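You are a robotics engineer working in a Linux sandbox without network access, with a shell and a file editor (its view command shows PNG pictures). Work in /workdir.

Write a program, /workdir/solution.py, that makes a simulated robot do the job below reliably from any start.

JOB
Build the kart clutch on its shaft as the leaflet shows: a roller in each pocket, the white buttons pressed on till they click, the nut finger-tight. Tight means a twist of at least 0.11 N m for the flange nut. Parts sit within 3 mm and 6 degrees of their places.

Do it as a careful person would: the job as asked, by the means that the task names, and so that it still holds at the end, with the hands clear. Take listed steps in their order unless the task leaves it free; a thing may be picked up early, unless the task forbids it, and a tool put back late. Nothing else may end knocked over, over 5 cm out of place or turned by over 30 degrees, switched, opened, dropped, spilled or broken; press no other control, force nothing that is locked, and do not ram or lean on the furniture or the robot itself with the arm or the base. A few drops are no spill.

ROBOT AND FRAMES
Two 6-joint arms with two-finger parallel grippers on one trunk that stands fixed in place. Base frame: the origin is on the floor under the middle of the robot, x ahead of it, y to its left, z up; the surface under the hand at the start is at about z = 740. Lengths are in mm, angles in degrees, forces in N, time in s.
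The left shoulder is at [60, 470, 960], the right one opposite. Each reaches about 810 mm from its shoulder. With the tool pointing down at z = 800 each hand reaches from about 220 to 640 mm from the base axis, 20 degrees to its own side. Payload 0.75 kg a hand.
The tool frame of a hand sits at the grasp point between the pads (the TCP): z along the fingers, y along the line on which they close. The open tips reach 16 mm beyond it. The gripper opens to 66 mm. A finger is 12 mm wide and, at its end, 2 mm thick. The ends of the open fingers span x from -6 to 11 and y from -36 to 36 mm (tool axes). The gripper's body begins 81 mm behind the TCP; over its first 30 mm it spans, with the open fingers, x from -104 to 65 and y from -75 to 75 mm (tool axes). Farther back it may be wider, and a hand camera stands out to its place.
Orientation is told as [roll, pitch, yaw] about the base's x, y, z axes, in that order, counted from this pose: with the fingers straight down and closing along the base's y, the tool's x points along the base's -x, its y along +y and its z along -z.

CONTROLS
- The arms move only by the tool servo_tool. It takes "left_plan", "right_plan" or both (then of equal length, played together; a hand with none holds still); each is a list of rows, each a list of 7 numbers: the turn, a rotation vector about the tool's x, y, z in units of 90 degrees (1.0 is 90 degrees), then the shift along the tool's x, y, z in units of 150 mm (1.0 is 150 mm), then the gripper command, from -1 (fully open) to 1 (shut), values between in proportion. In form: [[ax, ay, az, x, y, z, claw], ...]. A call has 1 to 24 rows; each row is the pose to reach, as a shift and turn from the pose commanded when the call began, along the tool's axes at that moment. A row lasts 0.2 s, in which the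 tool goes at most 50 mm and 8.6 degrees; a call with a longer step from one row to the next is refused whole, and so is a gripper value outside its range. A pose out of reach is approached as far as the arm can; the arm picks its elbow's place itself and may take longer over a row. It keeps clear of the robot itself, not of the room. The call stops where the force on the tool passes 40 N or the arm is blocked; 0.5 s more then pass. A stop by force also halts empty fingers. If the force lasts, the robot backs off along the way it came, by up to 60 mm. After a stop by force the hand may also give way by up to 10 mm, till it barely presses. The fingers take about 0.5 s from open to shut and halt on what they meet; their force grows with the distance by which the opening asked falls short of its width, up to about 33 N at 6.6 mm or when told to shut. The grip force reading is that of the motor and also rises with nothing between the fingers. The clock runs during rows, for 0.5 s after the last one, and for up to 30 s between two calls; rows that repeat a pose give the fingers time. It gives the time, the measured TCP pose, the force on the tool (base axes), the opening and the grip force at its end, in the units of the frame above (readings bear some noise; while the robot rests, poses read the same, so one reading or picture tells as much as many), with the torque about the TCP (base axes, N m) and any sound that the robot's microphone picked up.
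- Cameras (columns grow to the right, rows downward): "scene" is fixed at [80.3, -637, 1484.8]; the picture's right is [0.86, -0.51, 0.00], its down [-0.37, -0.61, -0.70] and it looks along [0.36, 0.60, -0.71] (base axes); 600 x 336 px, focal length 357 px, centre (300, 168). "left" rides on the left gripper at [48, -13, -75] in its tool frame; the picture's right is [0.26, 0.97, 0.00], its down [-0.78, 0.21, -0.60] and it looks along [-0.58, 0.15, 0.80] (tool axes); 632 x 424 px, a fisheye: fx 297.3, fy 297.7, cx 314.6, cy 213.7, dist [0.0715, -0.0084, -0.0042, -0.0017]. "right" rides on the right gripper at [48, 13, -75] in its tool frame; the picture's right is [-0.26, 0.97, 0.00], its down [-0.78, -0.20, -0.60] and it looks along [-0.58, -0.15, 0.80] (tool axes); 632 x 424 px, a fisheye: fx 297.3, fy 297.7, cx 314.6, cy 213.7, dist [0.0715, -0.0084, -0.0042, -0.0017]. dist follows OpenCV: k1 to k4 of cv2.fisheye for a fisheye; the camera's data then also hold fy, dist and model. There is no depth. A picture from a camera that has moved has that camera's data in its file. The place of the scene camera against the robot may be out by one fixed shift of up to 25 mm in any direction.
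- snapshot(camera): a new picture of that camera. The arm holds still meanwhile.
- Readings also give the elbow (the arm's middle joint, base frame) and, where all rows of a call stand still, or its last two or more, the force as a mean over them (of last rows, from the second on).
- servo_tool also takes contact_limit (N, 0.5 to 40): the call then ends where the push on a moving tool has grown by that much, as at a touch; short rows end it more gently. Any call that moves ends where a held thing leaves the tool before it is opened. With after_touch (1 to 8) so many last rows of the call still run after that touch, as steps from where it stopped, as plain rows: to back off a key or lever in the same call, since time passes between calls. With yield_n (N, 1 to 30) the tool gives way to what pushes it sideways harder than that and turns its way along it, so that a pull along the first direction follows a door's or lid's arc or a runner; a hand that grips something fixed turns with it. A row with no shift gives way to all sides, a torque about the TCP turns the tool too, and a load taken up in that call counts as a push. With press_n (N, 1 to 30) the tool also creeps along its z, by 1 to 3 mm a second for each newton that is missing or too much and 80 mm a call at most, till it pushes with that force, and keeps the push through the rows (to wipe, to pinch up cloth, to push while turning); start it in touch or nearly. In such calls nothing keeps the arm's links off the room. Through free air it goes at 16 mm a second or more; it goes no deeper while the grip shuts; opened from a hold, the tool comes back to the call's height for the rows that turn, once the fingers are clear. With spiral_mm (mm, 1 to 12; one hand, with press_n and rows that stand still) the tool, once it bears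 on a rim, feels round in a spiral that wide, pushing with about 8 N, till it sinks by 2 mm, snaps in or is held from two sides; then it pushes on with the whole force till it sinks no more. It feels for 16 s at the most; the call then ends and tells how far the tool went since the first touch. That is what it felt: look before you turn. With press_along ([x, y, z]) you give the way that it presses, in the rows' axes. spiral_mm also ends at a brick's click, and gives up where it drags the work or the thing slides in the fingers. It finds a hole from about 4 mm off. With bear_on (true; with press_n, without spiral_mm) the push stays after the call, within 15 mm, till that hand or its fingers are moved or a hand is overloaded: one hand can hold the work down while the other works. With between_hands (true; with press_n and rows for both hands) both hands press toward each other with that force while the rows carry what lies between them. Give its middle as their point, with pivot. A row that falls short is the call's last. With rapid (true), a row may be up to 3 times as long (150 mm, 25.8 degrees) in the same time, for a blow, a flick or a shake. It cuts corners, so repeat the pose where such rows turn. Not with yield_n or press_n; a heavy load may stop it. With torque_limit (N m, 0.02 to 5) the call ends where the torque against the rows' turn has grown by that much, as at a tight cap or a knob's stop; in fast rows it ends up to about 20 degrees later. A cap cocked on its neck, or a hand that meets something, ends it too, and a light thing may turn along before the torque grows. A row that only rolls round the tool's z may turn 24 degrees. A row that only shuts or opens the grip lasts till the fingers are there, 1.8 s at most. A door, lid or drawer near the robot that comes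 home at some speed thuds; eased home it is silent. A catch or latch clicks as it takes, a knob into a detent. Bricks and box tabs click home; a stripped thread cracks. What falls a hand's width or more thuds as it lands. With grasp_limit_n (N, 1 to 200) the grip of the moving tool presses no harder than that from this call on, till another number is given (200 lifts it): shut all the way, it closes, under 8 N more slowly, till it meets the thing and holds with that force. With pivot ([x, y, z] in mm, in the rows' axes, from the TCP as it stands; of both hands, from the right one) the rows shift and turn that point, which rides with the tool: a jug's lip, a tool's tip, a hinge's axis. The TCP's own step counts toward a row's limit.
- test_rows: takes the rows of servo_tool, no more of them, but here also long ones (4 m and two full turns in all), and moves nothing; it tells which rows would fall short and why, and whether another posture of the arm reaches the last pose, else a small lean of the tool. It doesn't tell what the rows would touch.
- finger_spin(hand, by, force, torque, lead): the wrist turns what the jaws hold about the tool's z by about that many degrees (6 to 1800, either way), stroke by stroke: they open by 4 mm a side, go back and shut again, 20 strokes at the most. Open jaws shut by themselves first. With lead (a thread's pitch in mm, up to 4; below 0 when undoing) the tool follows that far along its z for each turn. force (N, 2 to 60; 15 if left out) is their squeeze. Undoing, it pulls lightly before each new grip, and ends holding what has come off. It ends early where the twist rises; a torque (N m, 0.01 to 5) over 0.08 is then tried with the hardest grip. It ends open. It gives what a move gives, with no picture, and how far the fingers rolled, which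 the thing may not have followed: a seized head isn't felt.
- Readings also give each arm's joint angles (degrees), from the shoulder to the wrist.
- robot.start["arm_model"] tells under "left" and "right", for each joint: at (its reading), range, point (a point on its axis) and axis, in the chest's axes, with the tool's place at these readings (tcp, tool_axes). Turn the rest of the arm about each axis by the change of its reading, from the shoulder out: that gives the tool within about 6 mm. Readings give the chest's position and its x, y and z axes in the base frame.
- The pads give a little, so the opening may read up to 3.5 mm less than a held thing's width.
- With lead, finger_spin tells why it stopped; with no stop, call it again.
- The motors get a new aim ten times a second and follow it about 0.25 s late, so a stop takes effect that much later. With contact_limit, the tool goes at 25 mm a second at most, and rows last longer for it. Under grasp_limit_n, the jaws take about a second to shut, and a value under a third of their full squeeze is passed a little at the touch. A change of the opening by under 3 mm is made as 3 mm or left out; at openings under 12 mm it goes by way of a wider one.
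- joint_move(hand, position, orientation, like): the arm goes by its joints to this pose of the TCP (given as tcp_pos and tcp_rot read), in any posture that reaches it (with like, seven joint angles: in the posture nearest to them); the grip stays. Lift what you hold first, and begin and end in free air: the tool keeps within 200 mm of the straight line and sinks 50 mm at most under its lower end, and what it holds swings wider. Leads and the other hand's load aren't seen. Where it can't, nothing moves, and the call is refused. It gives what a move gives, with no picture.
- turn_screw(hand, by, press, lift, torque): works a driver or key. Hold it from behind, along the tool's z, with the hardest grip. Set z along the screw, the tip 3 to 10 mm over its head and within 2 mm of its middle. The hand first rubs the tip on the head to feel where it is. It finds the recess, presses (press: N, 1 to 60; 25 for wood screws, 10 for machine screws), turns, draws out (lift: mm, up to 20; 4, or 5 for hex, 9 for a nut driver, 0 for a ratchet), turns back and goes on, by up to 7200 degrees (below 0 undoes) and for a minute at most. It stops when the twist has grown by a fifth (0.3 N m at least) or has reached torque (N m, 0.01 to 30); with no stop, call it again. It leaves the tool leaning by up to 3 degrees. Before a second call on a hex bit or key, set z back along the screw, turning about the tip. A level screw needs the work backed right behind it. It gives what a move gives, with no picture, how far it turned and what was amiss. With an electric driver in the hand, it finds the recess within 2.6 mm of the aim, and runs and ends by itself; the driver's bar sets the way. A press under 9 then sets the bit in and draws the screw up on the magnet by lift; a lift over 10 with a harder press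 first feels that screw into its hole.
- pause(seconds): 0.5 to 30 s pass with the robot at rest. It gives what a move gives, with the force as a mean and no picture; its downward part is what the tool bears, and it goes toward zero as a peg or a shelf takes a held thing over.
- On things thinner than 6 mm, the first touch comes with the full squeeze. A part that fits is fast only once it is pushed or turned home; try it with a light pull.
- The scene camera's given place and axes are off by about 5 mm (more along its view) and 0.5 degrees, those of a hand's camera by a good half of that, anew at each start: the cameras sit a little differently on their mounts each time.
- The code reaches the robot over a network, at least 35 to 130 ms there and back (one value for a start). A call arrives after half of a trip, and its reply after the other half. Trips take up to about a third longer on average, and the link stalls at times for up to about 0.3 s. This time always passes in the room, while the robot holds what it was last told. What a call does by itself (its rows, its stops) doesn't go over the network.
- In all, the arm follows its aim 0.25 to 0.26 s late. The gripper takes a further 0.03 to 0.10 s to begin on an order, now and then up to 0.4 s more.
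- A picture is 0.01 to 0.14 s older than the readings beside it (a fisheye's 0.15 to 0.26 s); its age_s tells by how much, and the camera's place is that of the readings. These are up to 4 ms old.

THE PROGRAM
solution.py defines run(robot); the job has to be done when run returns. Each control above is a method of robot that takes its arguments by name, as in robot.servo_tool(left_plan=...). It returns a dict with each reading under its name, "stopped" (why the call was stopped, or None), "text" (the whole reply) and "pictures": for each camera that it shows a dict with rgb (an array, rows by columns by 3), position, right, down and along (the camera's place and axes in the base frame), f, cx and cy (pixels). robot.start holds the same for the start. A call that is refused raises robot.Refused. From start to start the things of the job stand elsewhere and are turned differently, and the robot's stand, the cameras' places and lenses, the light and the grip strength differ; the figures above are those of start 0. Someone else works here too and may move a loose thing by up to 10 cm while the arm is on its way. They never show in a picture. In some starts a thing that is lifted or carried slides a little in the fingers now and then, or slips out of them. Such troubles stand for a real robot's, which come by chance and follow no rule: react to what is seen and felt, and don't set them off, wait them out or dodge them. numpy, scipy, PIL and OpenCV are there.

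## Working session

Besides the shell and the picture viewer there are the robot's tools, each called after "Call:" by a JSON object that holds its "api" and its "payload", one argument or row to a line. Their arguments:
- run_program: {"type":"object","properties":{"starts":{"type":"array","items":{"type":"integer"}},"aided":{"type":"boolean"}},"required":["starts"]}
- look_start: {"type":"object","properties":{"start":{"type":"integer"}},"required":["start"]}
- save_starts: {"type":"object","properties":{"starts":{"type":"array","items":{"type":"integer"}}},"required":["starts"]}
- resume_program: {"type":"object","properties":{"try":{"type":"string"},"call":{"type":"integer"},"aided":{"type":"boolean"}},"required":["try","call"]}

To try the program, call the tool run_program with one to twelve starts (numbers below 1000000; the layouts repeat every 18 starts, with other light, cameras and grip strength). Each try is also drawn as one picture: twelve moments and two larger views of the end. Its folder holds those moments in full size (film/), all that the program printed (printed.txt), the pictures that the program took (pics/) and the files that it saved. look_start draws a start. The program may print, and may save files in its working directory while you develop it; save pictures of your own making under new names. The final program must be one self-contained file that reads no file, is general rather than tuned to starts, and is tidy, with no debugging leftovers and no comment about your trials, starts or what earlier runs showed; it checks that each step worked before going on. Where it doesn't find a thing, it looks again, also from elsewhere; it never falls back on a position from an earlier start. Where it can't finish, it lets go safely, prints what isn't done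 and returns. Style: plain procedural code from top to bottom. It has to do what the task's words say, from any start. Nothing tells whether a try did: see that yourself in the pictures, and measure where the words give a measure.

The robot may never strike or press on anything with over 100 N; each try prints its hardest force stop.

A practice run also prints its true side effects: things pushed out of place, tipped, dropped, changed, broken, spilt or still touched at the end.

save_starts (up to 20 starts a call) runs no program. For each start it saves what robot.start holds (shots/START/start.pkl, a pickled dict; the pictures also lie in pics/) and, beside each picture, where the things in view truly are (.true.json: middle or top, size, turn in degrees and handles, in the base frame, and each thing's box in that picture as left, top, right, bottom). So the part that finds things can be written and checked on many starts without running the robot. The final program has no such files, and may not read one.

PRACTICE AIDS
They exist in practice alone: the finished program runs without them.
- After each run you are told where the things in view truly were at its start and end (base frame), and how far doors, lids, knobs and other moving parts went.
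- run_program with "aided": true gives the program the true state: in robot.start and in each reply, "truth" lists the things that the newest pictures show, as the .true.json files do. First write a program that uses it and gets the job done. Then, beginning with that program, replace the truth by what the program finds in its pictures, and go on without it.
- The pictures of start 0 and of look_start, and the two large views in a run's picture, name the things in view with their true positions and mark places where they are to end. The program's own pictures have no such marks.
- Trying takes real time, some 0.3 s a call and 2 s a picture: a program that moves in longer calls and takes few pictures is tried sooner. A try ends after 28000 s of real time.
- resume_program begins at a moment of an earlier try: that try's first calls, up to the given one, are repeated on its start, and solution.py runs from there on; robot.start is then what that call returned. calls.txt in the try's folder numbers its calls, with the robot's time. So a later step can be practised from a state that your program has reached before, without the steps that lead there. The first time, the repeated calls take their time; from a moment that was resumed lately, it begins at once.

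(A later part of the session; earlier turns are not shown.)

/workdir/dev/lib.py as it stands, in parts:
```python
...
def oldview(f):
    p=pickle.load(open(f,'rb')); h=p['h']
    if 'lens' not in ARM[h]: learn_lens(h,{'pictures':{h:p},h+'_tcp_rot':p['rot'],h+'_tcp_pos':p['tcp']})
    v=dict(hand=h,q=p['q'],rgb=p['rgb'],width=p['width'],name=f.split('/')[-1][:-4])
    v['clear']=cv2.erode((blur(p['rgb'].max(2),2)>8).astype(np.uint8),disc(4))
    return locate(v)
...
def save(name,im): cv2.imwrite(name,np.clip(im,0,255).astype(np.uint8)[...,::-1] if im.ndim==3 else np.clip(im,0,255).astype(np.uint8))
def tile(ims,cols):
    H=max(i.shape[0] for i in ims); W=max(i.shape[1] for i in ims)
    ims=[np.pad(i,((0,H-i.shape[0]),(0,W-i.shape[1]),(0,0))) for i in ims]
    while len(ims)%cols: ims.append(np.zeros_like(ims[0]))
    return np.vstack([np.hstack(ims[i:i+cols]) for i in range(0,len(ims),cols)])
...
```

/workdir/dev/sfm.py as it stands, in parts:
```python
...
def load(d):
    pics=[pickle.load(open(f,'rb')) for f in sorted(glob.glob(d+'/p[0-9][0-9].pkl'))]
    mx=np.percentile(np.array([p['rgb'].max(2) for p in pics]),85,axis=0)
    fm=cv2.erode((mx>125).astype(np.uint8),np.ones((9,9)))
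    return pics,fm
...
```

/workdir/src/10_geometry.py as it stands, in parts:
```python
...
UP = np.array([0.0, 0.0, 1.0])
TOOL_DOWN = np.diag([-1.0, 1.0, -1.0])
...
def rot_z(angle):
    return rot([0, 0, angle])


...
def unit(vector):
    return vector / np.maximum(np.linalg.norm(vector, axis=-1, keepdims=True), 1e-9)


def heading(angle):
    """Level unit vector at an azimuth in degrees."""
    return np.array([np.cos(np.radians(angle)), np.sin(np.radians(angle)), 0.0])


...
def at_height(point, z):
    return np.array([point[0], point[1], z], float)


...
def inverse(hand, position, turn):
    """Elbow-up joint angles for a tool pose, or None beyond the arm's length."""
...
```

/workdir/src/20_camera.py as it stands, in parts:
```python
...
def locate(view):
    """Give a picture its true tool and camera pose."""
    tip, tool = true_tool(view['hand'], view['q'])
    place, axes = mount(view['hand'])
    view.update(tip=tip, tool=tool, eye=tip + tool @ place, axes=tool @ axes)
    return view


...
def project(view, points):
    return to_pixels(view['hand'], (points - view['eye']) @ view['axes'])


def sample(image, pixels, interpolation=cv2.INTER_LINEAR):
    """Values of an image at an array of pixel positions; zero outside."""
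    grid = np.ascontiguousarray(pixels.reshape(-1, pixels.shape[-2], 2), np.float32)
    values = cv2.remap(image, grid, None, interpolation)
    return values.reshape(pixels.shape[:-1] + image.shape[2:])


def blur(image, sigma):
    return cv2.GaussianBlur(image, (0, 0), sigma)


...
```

```bash
cd /workdir; cat >> dev/lib.py <<'EOF'
def gam(im,g=0.7): return 255*(np.clip(im,0,255)/255.)**g
def rect_h(v,c,z,half,s=6):
    a=np.arange(-half*s,half*s+1)/s; X,Y=np.meshgrid(a,a,indexing='ij')
    return sample(v['rgb'],project(v,np.dstack([c[0]+X,c[1]+Y,z+0*X])),cv2.INTER_CUBIC).astype(np.float32)
def rect_v(v,c,z0,z1,half,s=6,ticks=True):
    side=unit(np.cross(UP,at_height(c,0)-at_height(v['eye'],0)))
    Z,U=np.meshgrid(np.arange(z1*s,z0*s,-1)/s,np.arange(-half*s,half*s+1)/s,indexing='ij')
    im=np.ascontiguousarray(gam(sample(v['rgb'],project(v,at_height(c,0)+U[...,None]*side+Z[...,None]*UP),cv2.INTER_CUBIC)).astype(np.uint8))
    for z in range(int(z0),int(z1)):
        if z%5==0: cv2.line(im,(0,int((z1-z)*s)),(8,int((z1-z)*s)),(0,0,255),1); cv2.putText(im,str(z-740),(9,int((z1-z)*s)+4),0,0.35,(0,0,255),1)
    for u in range(-half,half+1):
        cv2.line(im,((u+half)*s,0),((u+half)*s,9 if u%5==0 else 4),(0,0,255),1)
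    return im
def circ(c,r,z,n=90):
    a=np.linspace(0,2*np.pi,n,endpoint=False); return np.c_[c[0]+r*np.cos(a),c[1]+r*np.sin(a),np.full(n,z)]
def draw(v,curves,box,s=4,g=0.7):
    x0,y0,x1,y1=box; im=np.ascontiguousarray(cv2.resize(gam(v['rgb'][y0:y1,x0:x1],g).astype(np.uint8),None,fx=s,fy=s,interpolation=cv2.INTER_CUBIC))
    for P in curves:
        for p in (project(v,P)-[x0,y0]+0.5)*s-0.5: cv2.circle(im,(int(round(p[0])),int(round(p[1]))),1,(255,0,0),-1)
    return im
def around(v,P,half):
    u=project(v,np.array(P,float)).round().astype(int); x0=int(np.clip(u[0]-half,0,632-2*half)); y0=int(np.clip(u[1]-half,0,424-2*half)); return (x0,y0,x0+2*half,y0+2*half)
def old4(n,h):
    p=pickle.load(open('/workdir/runs/004_start0/'+n+'.pkl','rb')); R=Rotation.from_euler('xyz',p['rot'],degrees=True).as_matrix()@TOOL_DOWN
    v=dict(hand=h,q=inverse(h,np.array(p['tcp']),R),rgb=p['rgb'],width=p['width'],name=n); v['clear']=np.ones((424,632),np.uint8); return locate(v)
EOF
cat > /tmp/t.py <<'EOF'
exec(open('/workdir/dev/lib.py').read())
ARM.update(pickle.load(open('dev/cal0.pkl','rb')))
V=[oldview(f'runs/010_start0/shaft{k}.pkl') for k in (1,2,3)]+[old4('shaft_c','right'),oldview('runs/010_start0/fixed1.pkl'),old4('roll_b','right')]
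for v in V: print(v['eye'])
save('/tmp/a.png',tile([rect_v(v,(441.5,-65),745,875,17,6) for v in V],6))
EOF
python3 /tmp/t.py
```

```text
[ 335.42 -140.59  864.25]
[ 309.99 -177.4   847.22]
[ 293.83 -185.4   823.66]
[322.91 -57.   919.88]
[228.02 111.52 963.68]
[ 416.78 -253.91  885.99]
```

View /tmp/a.png

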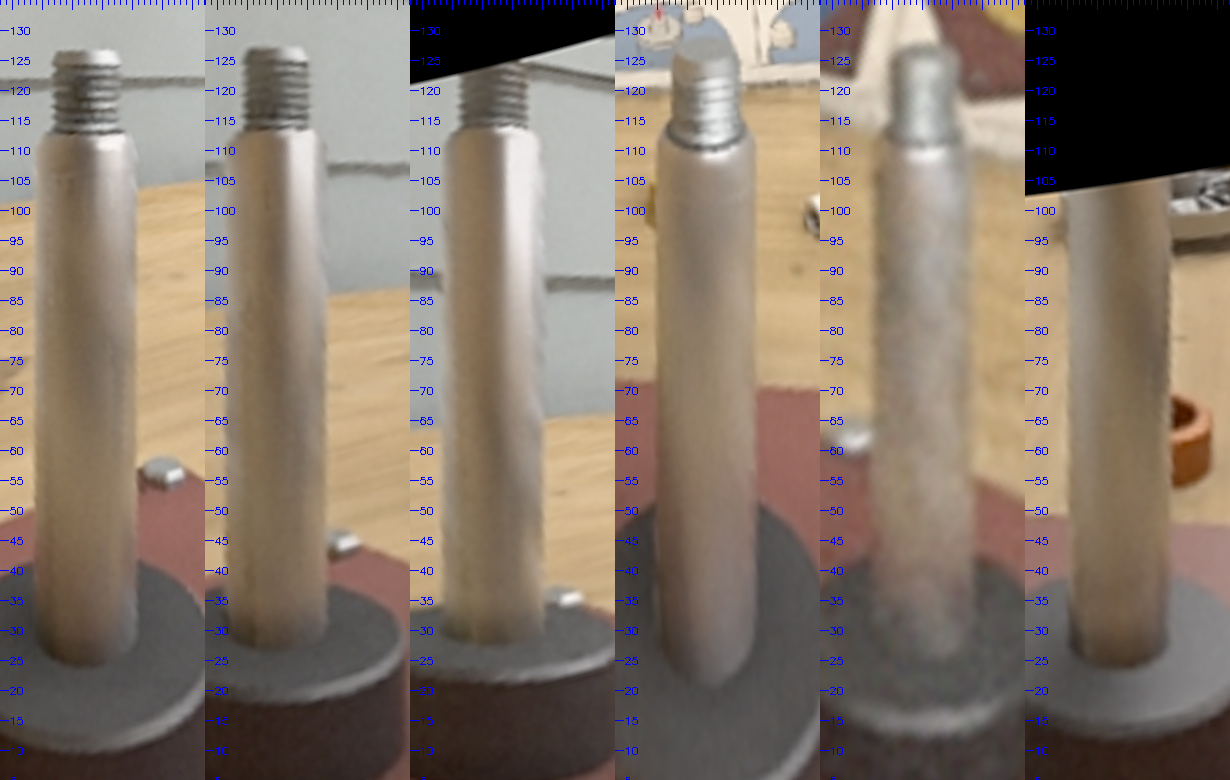

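```bash
cd /workdir; cat > /tmp/t.py <<'EOF'
exec(open('/workdir/dev/lib.py').read())
ARM.update(pickle.load(open('dev/cal0.pkl','rb')))
V=[oldview(f'runs/010_start0/slide{k}.pkl') for k in range(7)]
for v in V: print(v['eye'])
ims=[]
for v in (V[1],V[2]):
    ims.append(gam(rect_h(v,(473,311),760,56,5.6),0.9))
for v,box in ((V[4],(150,0,465,190)),(V[5],(130,0,445,190))):
    ims.append(draw(v,[],box,2,0.6))
save('/tmp/a.png',tile(ims,2))
EOF
python3 /tmp/t.py
```

```text
[423.75 302.28 889.63]
[464.05 301.69 897.93]
[485.09 291.56 891.84]
[450.94 345.58 890.48]
[380.81 307.43 826.95]
[430.08 241.2  818.55]
[416.12 386.62 826.41]
```

View /tmp/a.png

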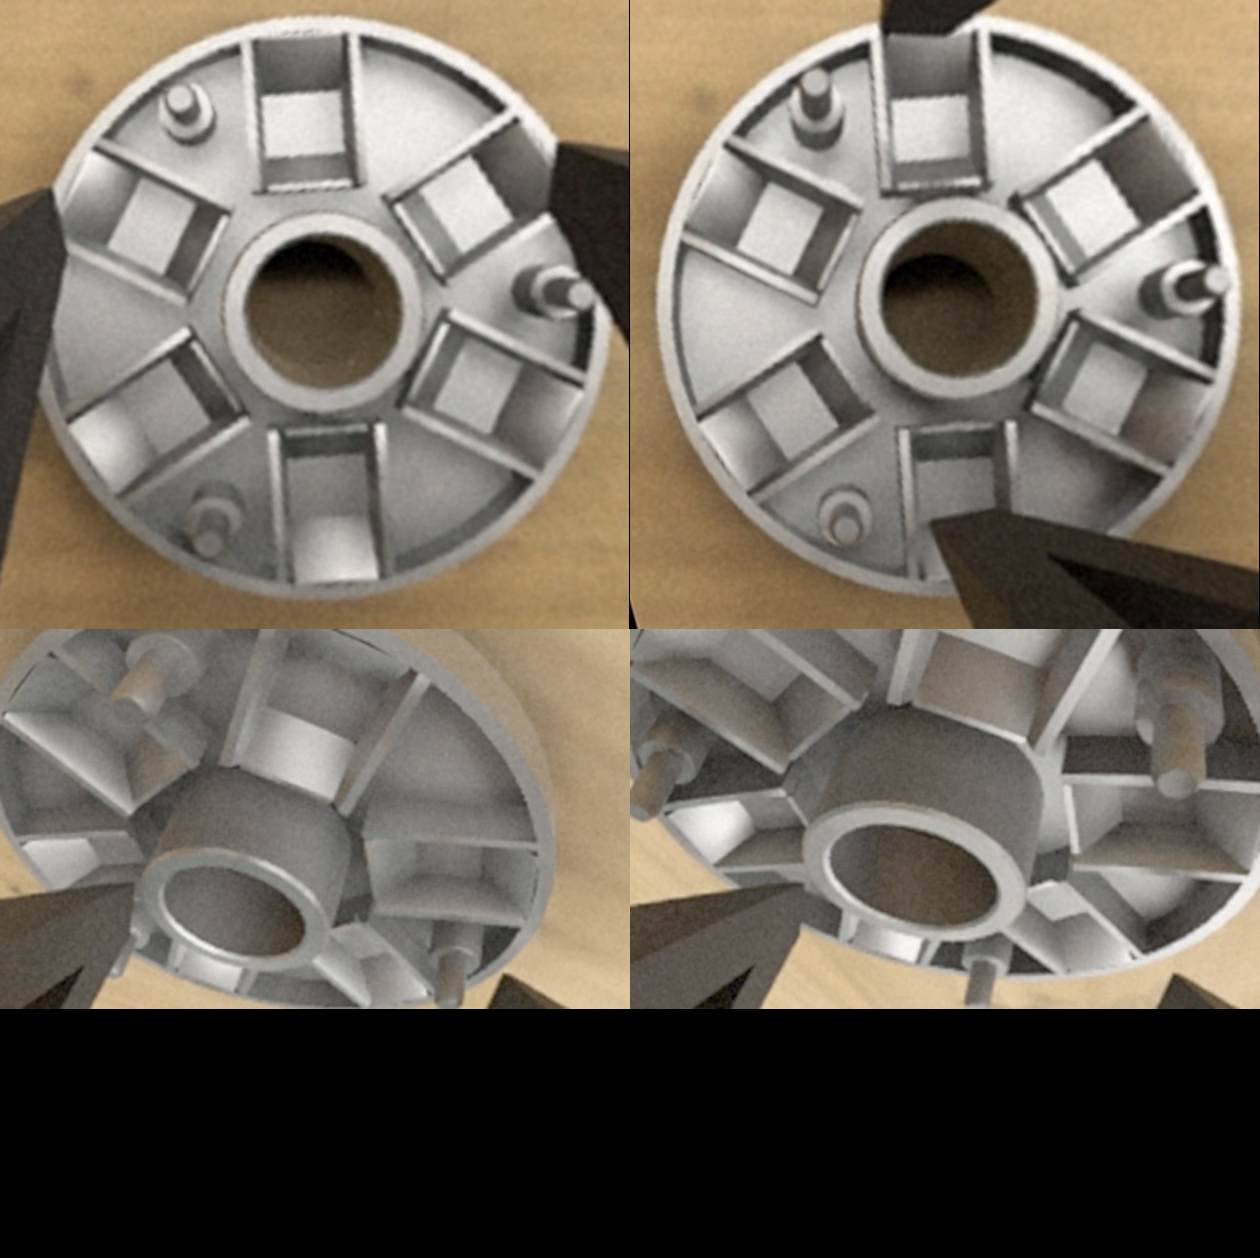

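```bash
cd /workdir; cat > src/40_edges.py <<'EOF'
# ---------------------------------------------------------------- matching outlines
# An outline is an array of short 3D strokes: [..., n, (point, direction), xyz].

def circle(radius, z, count=48, centre=(0, 0)):
    angles = np.linspace(0, 2 * np.pi, count, endpoint=False)
    out = np.c_[np.cos(angles), np.sin(angles), np.zeros(count)]
    return np.stack([radius * out + [centre[0], centre[1], z], np.cross(UP, out)], 1)


def segment(a, b, count=6):
    a, b = np.array(a, float), np.array(b, float)
    points = a + np.outer((np.arange(count) + 0.5) / count, b - a)
    return np.stack([points, np.tile(unit(b - a), (count, 1))], 1)


def posed(outline, position, turn):
    return outline @ turn.T + np.array([position, np.zeros(3)])


def edge_field(view, sigma):
    """Colour gradient products of a picture, and where they are free of the fingers."""
    if ('edges', sigma) not in view:
        image = blur(np.sqrt(view['rgb'].astype(np.float32) + 4), sigma)
        dx, dy = (cv2.Sobel(image, cv2.CV_32F, k, 1 - k, scale=sigma / 8) for k in (1, 0))
        products = [(a * b).sum(2) for a, b in ((dx, dx), (dx, dy), (dy, dy))]
        view['edges', sigma] = np.dstack(products) * view['clear'][..., None]
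    return view['edges', sigma]


def edge_support(view, outline, sigma=0.8):
    """For each stroke, how clearly the picture has an edge along it (0 to 1)."""
    pixels = project(view, outline[..., 0, :])
    along = unit(project(view, outline[..., 0, :] + 0.2 * outline[..., 1, :]) - pixels)
    xx, xy, yy = np.moveaxis(sample(edge_field(view, sigma), pixels), -1, 0)
    across = xx * along[..., 1] ** 2 - 2 * xy * along[..., 0] * along[..., 1] + yy * along[..., 0] ** 2
    strength = np.maximum(across, 0) / np.sqrt(xx + yy + 1e-6) * (across / (xx + yy + 1e-6))
    return strength / (strength + 0.5)


EOF
cat > dev/rz.py <<'EOF'
def rzmap(V,c,r0,r1,z0,z1,st=0.2):
    R,Z=np.meshgrid(np.arange(r0,r1,st),np.arange(z0,z1,st),indexing='ij'); base=circle(1,0,60)
    O=np.empty(R.shape+(60,2,3)); O[...,1,:]=base[:,1]; O[...,0,:]=R[...,None,None]*base[:,0]+np.array([c[0],c[1],740.]); O[...,0,2]+=Z[...,None]
    O=O.reshape(-1,60,2,3)
    S=np.mean([np.concatenate([edge_support(v,O[i:i+20000],0.7).mean(-1) for i in range(0,len(O),20000)]) for v in V],0).reshape(R.shape)
    from scipy.ndimage import maximum_filter
    pk=np.argwhere((S==maximum_filter(S,5))); pk=sorted(pk,key=lambda p:-S[tuple(p)])[:10]
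    return S,[(round(R[tuple(p)],1),round(Z[tuple(p)],1),round(float(S[tuple(p)]),2)) for p in pk]
def fitc(V,c,circs,rad=6,free=False):
    from scipy.optimize import minimize
    def O(x): return np.concatenate([circle(r,740+z,60,x[:2]) for r,z in (x[2:].reshape(-1,2) if len(x)>2 else circs)])
    c=np.array(c,float)
    for sg,rr,st in ((2.0,rad,0.7),(0.8,1,0.15)):
        a=np.arange(-rr,rr+.01,st); C=[c+[i,j] for i in a for j in a]
        s=sum(edge_support(v,np.array([O(x) for x in C]),sg).mean(-1) for v in V); c=C[s.argmax()]
    if free:
        x=np.r_[c,np.ravel(circs)]
        for sg in (1.2,0.7): x=minimize(lambda x:-sum(edge_support(v,O(x),sg).mean() for v in V),x,method='Nelder-Mead',options=dict(initial_simplex=np.vstack([x,x+0.5*np.eye(len(x))]),xatol=.02,fatol=1e-4,maxfev=3000)).x
        return x
    return c
def pl(l): return ' '.join('(%.1f,%.1f:%.2f)'%tuple(a) for a in l)
EOF
cat > /tmp/t.py <<'EOF'
exec(open('/workdir/dev/lib.py').read()); exec(open('dev/rz.py').read())
ARM.update(pickle.load(open('dev/cal0.pkl','rb')))
o=lambda n:oldview(f'runs/010_start0/{n}.pkl')
V=[o(f'slide{k}') for k in range(5)]
for v in V: print(fitc([v],(473,311),[(52,17),(16.5,32),(13,32)]))
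x=fitc(V[:4],(473,311),[(52,17),(49,17),(16.5,32),(13,32)],free=True); print(x)
S,pk=rzmap(V,x,10,55,0,36); print(pl(pk))
save('/tmp/a.png',cv2.resize(S.T[::-1]/S.max()*255,None,fx=4,fy=4))
for name,V,c,cs,rr in [('spacer',[o('spacer0'),o('spacer1'),old4('spacer_a','left')],(568,199),[(16,10),(10,10)],(6,19,-1,13)),
   ('idler',[o('idler0'),old4('idler_a','left'),old4('shaft_c','right')],(452,60),[(17,14),(13,14)],(9,20,-1,17)),
   ('fixed',[o('fixed0'),old4('fixed_a','left'),old4('ramp_a','right')],(253,-62),[(52,2),(12,58)],(6,15,50,62)),
   ('washer',[o('wash0'),old4('wash_a','right'),old4('btn_a','right'),o('btn0')],(440,-416),[(16,5),(7,5)],(4,19,-1,8)),
   ('ramp',[o('ramp0'),old4('ramp_a','right'),o('ramp1')],(235,-211),[(15,16),(9,16)],(6,18,0,20))]:
    print(name,[fitc([v],c,cs) for v in V]); c=fitc(V,c,cs); print('   ',pl(rzmap(V,c,*rr)[1][:7]))
EOF
python3 /tmp/t.py
```

```text
[471.25 311.9 ]
[471.35 311.75]
[471.65 311.15]
[471.55 312.05]
[466.   305.75]
[471.69 311.81  52.39  15.63  48.99  21.18  16.36  31.4   12.73  31.23]
(12.8,30.4:0.66) (16.4,31.0:0.54) (49.2,20.6:0.50) (49.0,21.2:0.50) (51.6,21.4:0.46) (15.4,23.8:0.41) (52.4,15.4:0.40) (51.6,15.8:0.40) (21.4,20.8:0.39) (22.0,18.2:0.38)
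spacer [array([567.3 , 198.25]), array([566.1 , 198.75]), array([567.15, 197.95])]
    (16.0,9.0:0.62) (8.8,9.2:0.53) (15.4,-0.2:0.47) (9.8,11.6:0.39) (7.8,4.6:0.38) (8.0,12.8:0.30) (7.2,12.8:0.29)
idler [array([451.25,  60.75]), array([451.35,  60.6 ]), array([450.8 ,  59.25])]
    (12.8,13.2:0.57) (17.0,13.8:0.54) (13.4,15.6:0.53) (14.6,10.0:0.46) (16.0,10.6:0.44) (17.6,7.2:0.43) (11.2,6.0:0.42)
fixed [array([252.1, -61.4]), array([251.5, -61.5]), array([252.  , -61.55])]
    (9.2,56.2:0.49) (10.6,52.8:0.42) (11.0,58.4:0.41) (11.2,56.8:0.41) (14.8,59.0:0.06) (14.6,60.0:0.06) (14.2,58.8:0.06)
washer [array([ 440.4 , -422.85]), array([ 439.25, -416.8 ]), array([ 439.25, -417.9 ]), array([ 438.7, -417.2])]
    (6.4,5.0:0.46) (15.8,5.0:0.40) (14.4,-0.6:0.27) (4.0,7.0:0.24) (8.8,-1.0:0.24) (5.0,-1.0:0.24) (4.0,3.2:0.23)
ramp [array([ 232.55, -210.25]), array([ 233.25, -210.65]), array([ 232.95, -210.65])]
    (9.2,16.0:0.68) (8.2,5.6:0.46) (14.6,16.4:0.43) (13.2,0.2:0.33) (14.4,0.0:0.32) (6.0,13.8:0.18)
```

View /tmp/a.png

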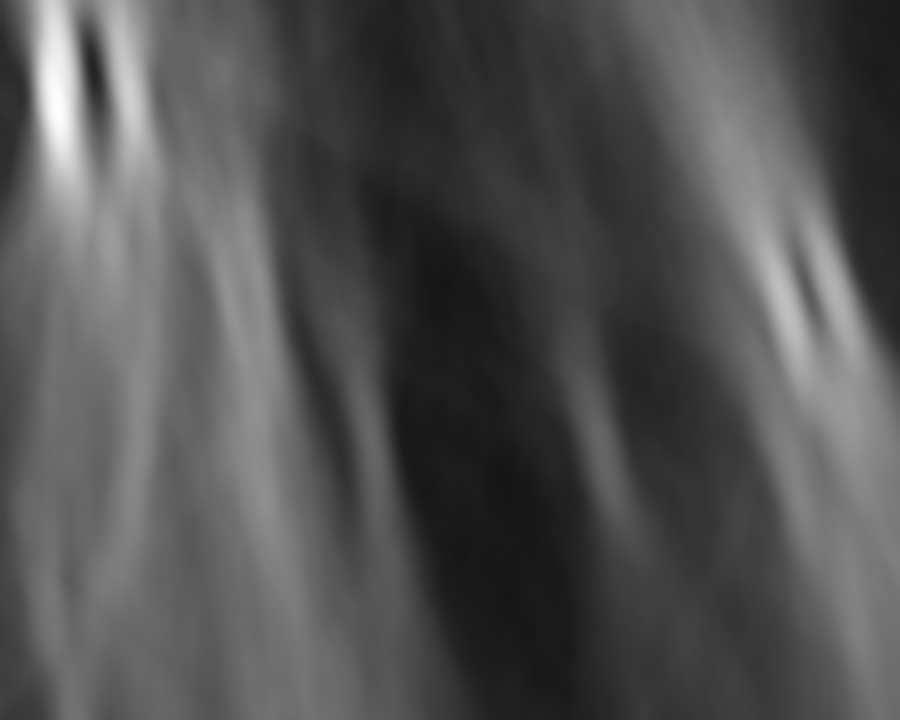

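```bash
cd /workdir; cat >> dev/lib.py <<'EOF'
def rect_l(v,c,yaw,z,u0,u1,w,s=10,g=0.8):
    U,W=np.meshgrid(np.arange(u0*s,u1*s+1)/s,np.arange(-w*s,w*s+1)/s)
    P=at_height(c,z)+U[...,None]*heading(yaw)+W[...,None]*heading(yaw-90)
    im=np.ascontiguousarray(gam(sample(v['rgb'],project(v,P),cv2.INTER_CUBIC),g).astype(np.uint8))
    for u in range(int(u0),int(u1)+1):
        x=int((u-u0)*s); cv2.line(im,(x,0),(x,8 if u%5==0 else 4),(0,0,255),1)
        if u%10==0: cv2.putText(im,str(u),(x-6,20),0,0.35,(0,0,255),1)
    for u in range(-w,w+1): cv2.line(im,(0,int((u+w)*s)),(8 if u%5==0 else 4,int((u+w)*s)),(0,0,255),1)
    return im
EOF
cat > /tmp/t.py <<'EOF'
exec(open('/workdir/dev/lib.py').read()); exec(open('dev/rz.py').read())
from scipy.optimize import minimize
ARM.update(pickle.load(open('dev/cal0.pkl','rb')))
o=lambda n:oldview(f'runs/010_start0/{n}.pkl')
V=[o(f'slide{k}') for k in range(4)]; c=np.array([471.6,311.8,740])
def rep(O,yaw,n): return np.concatenate([posed(O,c,rot_z(yaw+360/n*k)) for k in range(n)])
def opt(f,x,st=0.5):
    x=np.array(x,float)
    for sg in (1.1,0.6): r=minimize(lambda x:-np.mean([edge_support(v,f(x),sg).mean() for v in V]),x,method='Nelder-Mead',options=dict(initial_simplex=np.vstack([x,x+st*np.eye(len(x))]),xatol=.02,fatol=1e-4,maxfev=2000)); x=r.x
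    return x,round(-r.fun,2)
x=opt(lambda x:rep(np.concatenate([segment([24,s*w,x[3]],[46,s*w,x[3]]) for s in (-1,1) for w in x[1:3]]),x[0],6),[4,8.3,10.3,21]); print('walls',x); yaw=x[0][0]
print('floor',opt(lambda x:rep(np.concatenate([segment([r,-6,x[2]],[r,6,x[2]]) for r in x[:2]]),yaw,6),[28,40,11]))
print('inner',opt(lambda x:rep(segment([x[0],-6,x[1]],[x[0],6,x[1]]),yaw,6),[22,21]))
print('pin',opt(lambda x:rep(circle(x[1],x[2],16,(x[0],0)),yaw+x[3],3),[42,2.8,31,90]))
print('ped',opt(lambda x:rep(circle(x[1],x[2],16,(x[0],0)),yaw+x[3],3),[42,5,21,90]))
ims=[rect_l(V[1],c,yaw+a,761,10,56,14,9) for a in (0,180,90)]
# buttons
for n in ('btn_a','btn_b','btn_c'):
    v=old4(n,'right'); ims.append(rect_l(v,(310,-402),-26.7,746.5,-23,23,14,9,1.3))
v=o('btn2'); ims.append(draw(v,[],around(v,(310,-402,746),40),5,0.8)[80:333])
v=o('btn3'); ims.append(draw(v,[],around(v,(310,-402,746),40),5,0.8)[80:333])
v=o('btn0'); ims.append(draw(v,[],around(v,(310,-402,746),40),5,0.8)[80:333])
for f in ('012','014','010'):
    im=cv2.imread(f'runs/003_start0/pics/{f}_right.png')[...,::-1]; u={'012':(535,48),'014':(451,60),'010':(434,30)}[f]
    ims.append(cv2.resize(gam(im[u[1]-28:u[1]+28,u[0]-30:u[0]+52]),None,fx=5,fy=5,interpolation=cv2.INTER_CUBIC))
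v=old4('ramp_a','right'); ims+=[rect_l(v,(233,-210.5),a,744,10,56,14,9) for a in (168.3,168.3-60,168.3+30)]
save('/tmp/a.png',tile(ims,3))
EOF
python3 /tmp/t.py
```

```text
walls (array([ 3.96,  8.65, 10.38, 21.3 ]), np.float64(0.54))
floor (array([28.2 , 39.66, 13.68]), np.float64(0.62))
inner (array([22.53, 20.18]), np.float64(0.57))
pin (array([41.47,  1.9 , 33.61, 89.94]), np.float64(0.49))
ped (array([41.73,  4.74, 23.08, 89.95]), np.float64(0.46))
```

View /tmp/a.png

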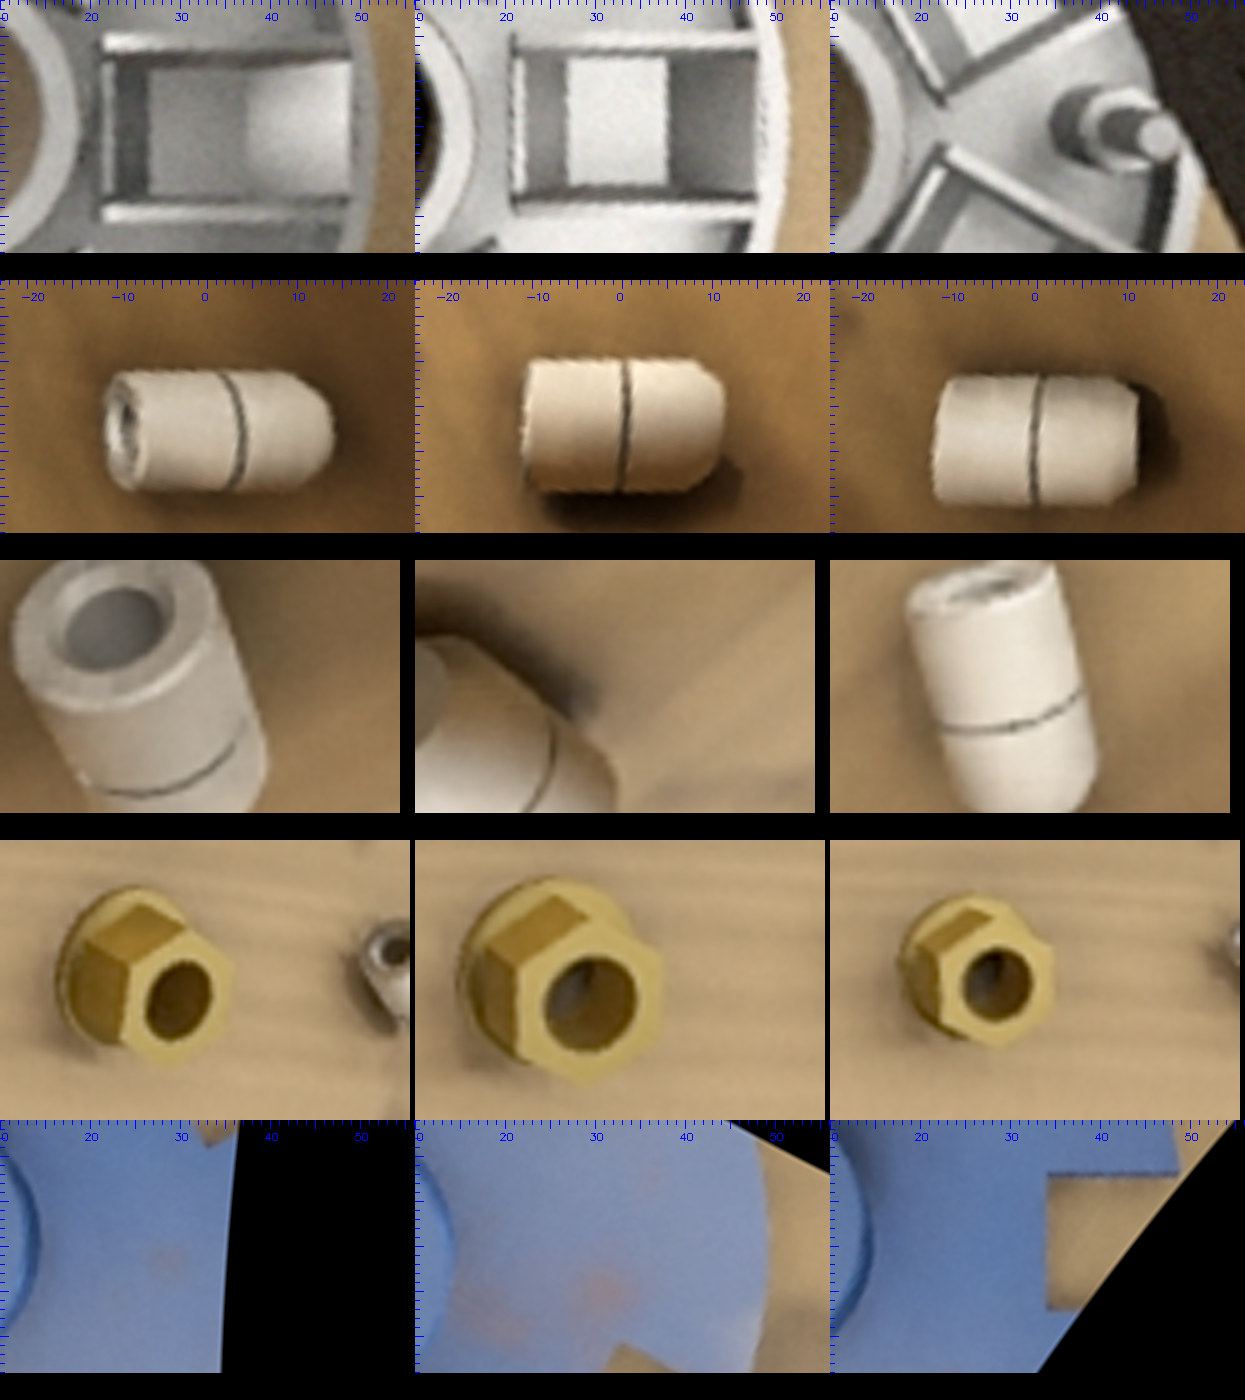

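```bash
cd /workdir && ls src dev runs && wc -l src/* dev/*.py
```

```text
dev:
base.py
cal0.pkl
e1.py
e2.py
e3.py
e4.py
e5.py
e6.py
e7.py
fitk.py
kin.py
lib.py
mont.py
mot.py
poses_009_start0.pkl
poses_009_start22.pkl
rz.py
sfm.py
survopt.py

runs:
002_start1
003_start0
004_start0
005_start0
006_start0
007_start0
008_start0
009_start0
009_start22
010_start0

src:
10_geometry.py
20_camera.py
30_calibration.py
40_edges.py
  142 src/10_geometry.py
  102 src/20_camera.py
   94 src/30_calibration.py
   39 src/40_edges.py
   29 dev/base.py
   10 dev/e1.py
   29 dev/e2.py
   20 dev/e3.py
   30 dev/e4.py
   20 dev/e5.py
   35 dev/e6.py
   28 dev/e7.py
   33 dev/fitk.py
   38 dev/kin.py
   55 dev/lib.py
   16 dev/mont.py
   25 dev/mot.py
   21 dev/rz.py
   80 dev/sfm.py
   38 dev/survopt.py
  884 total
```

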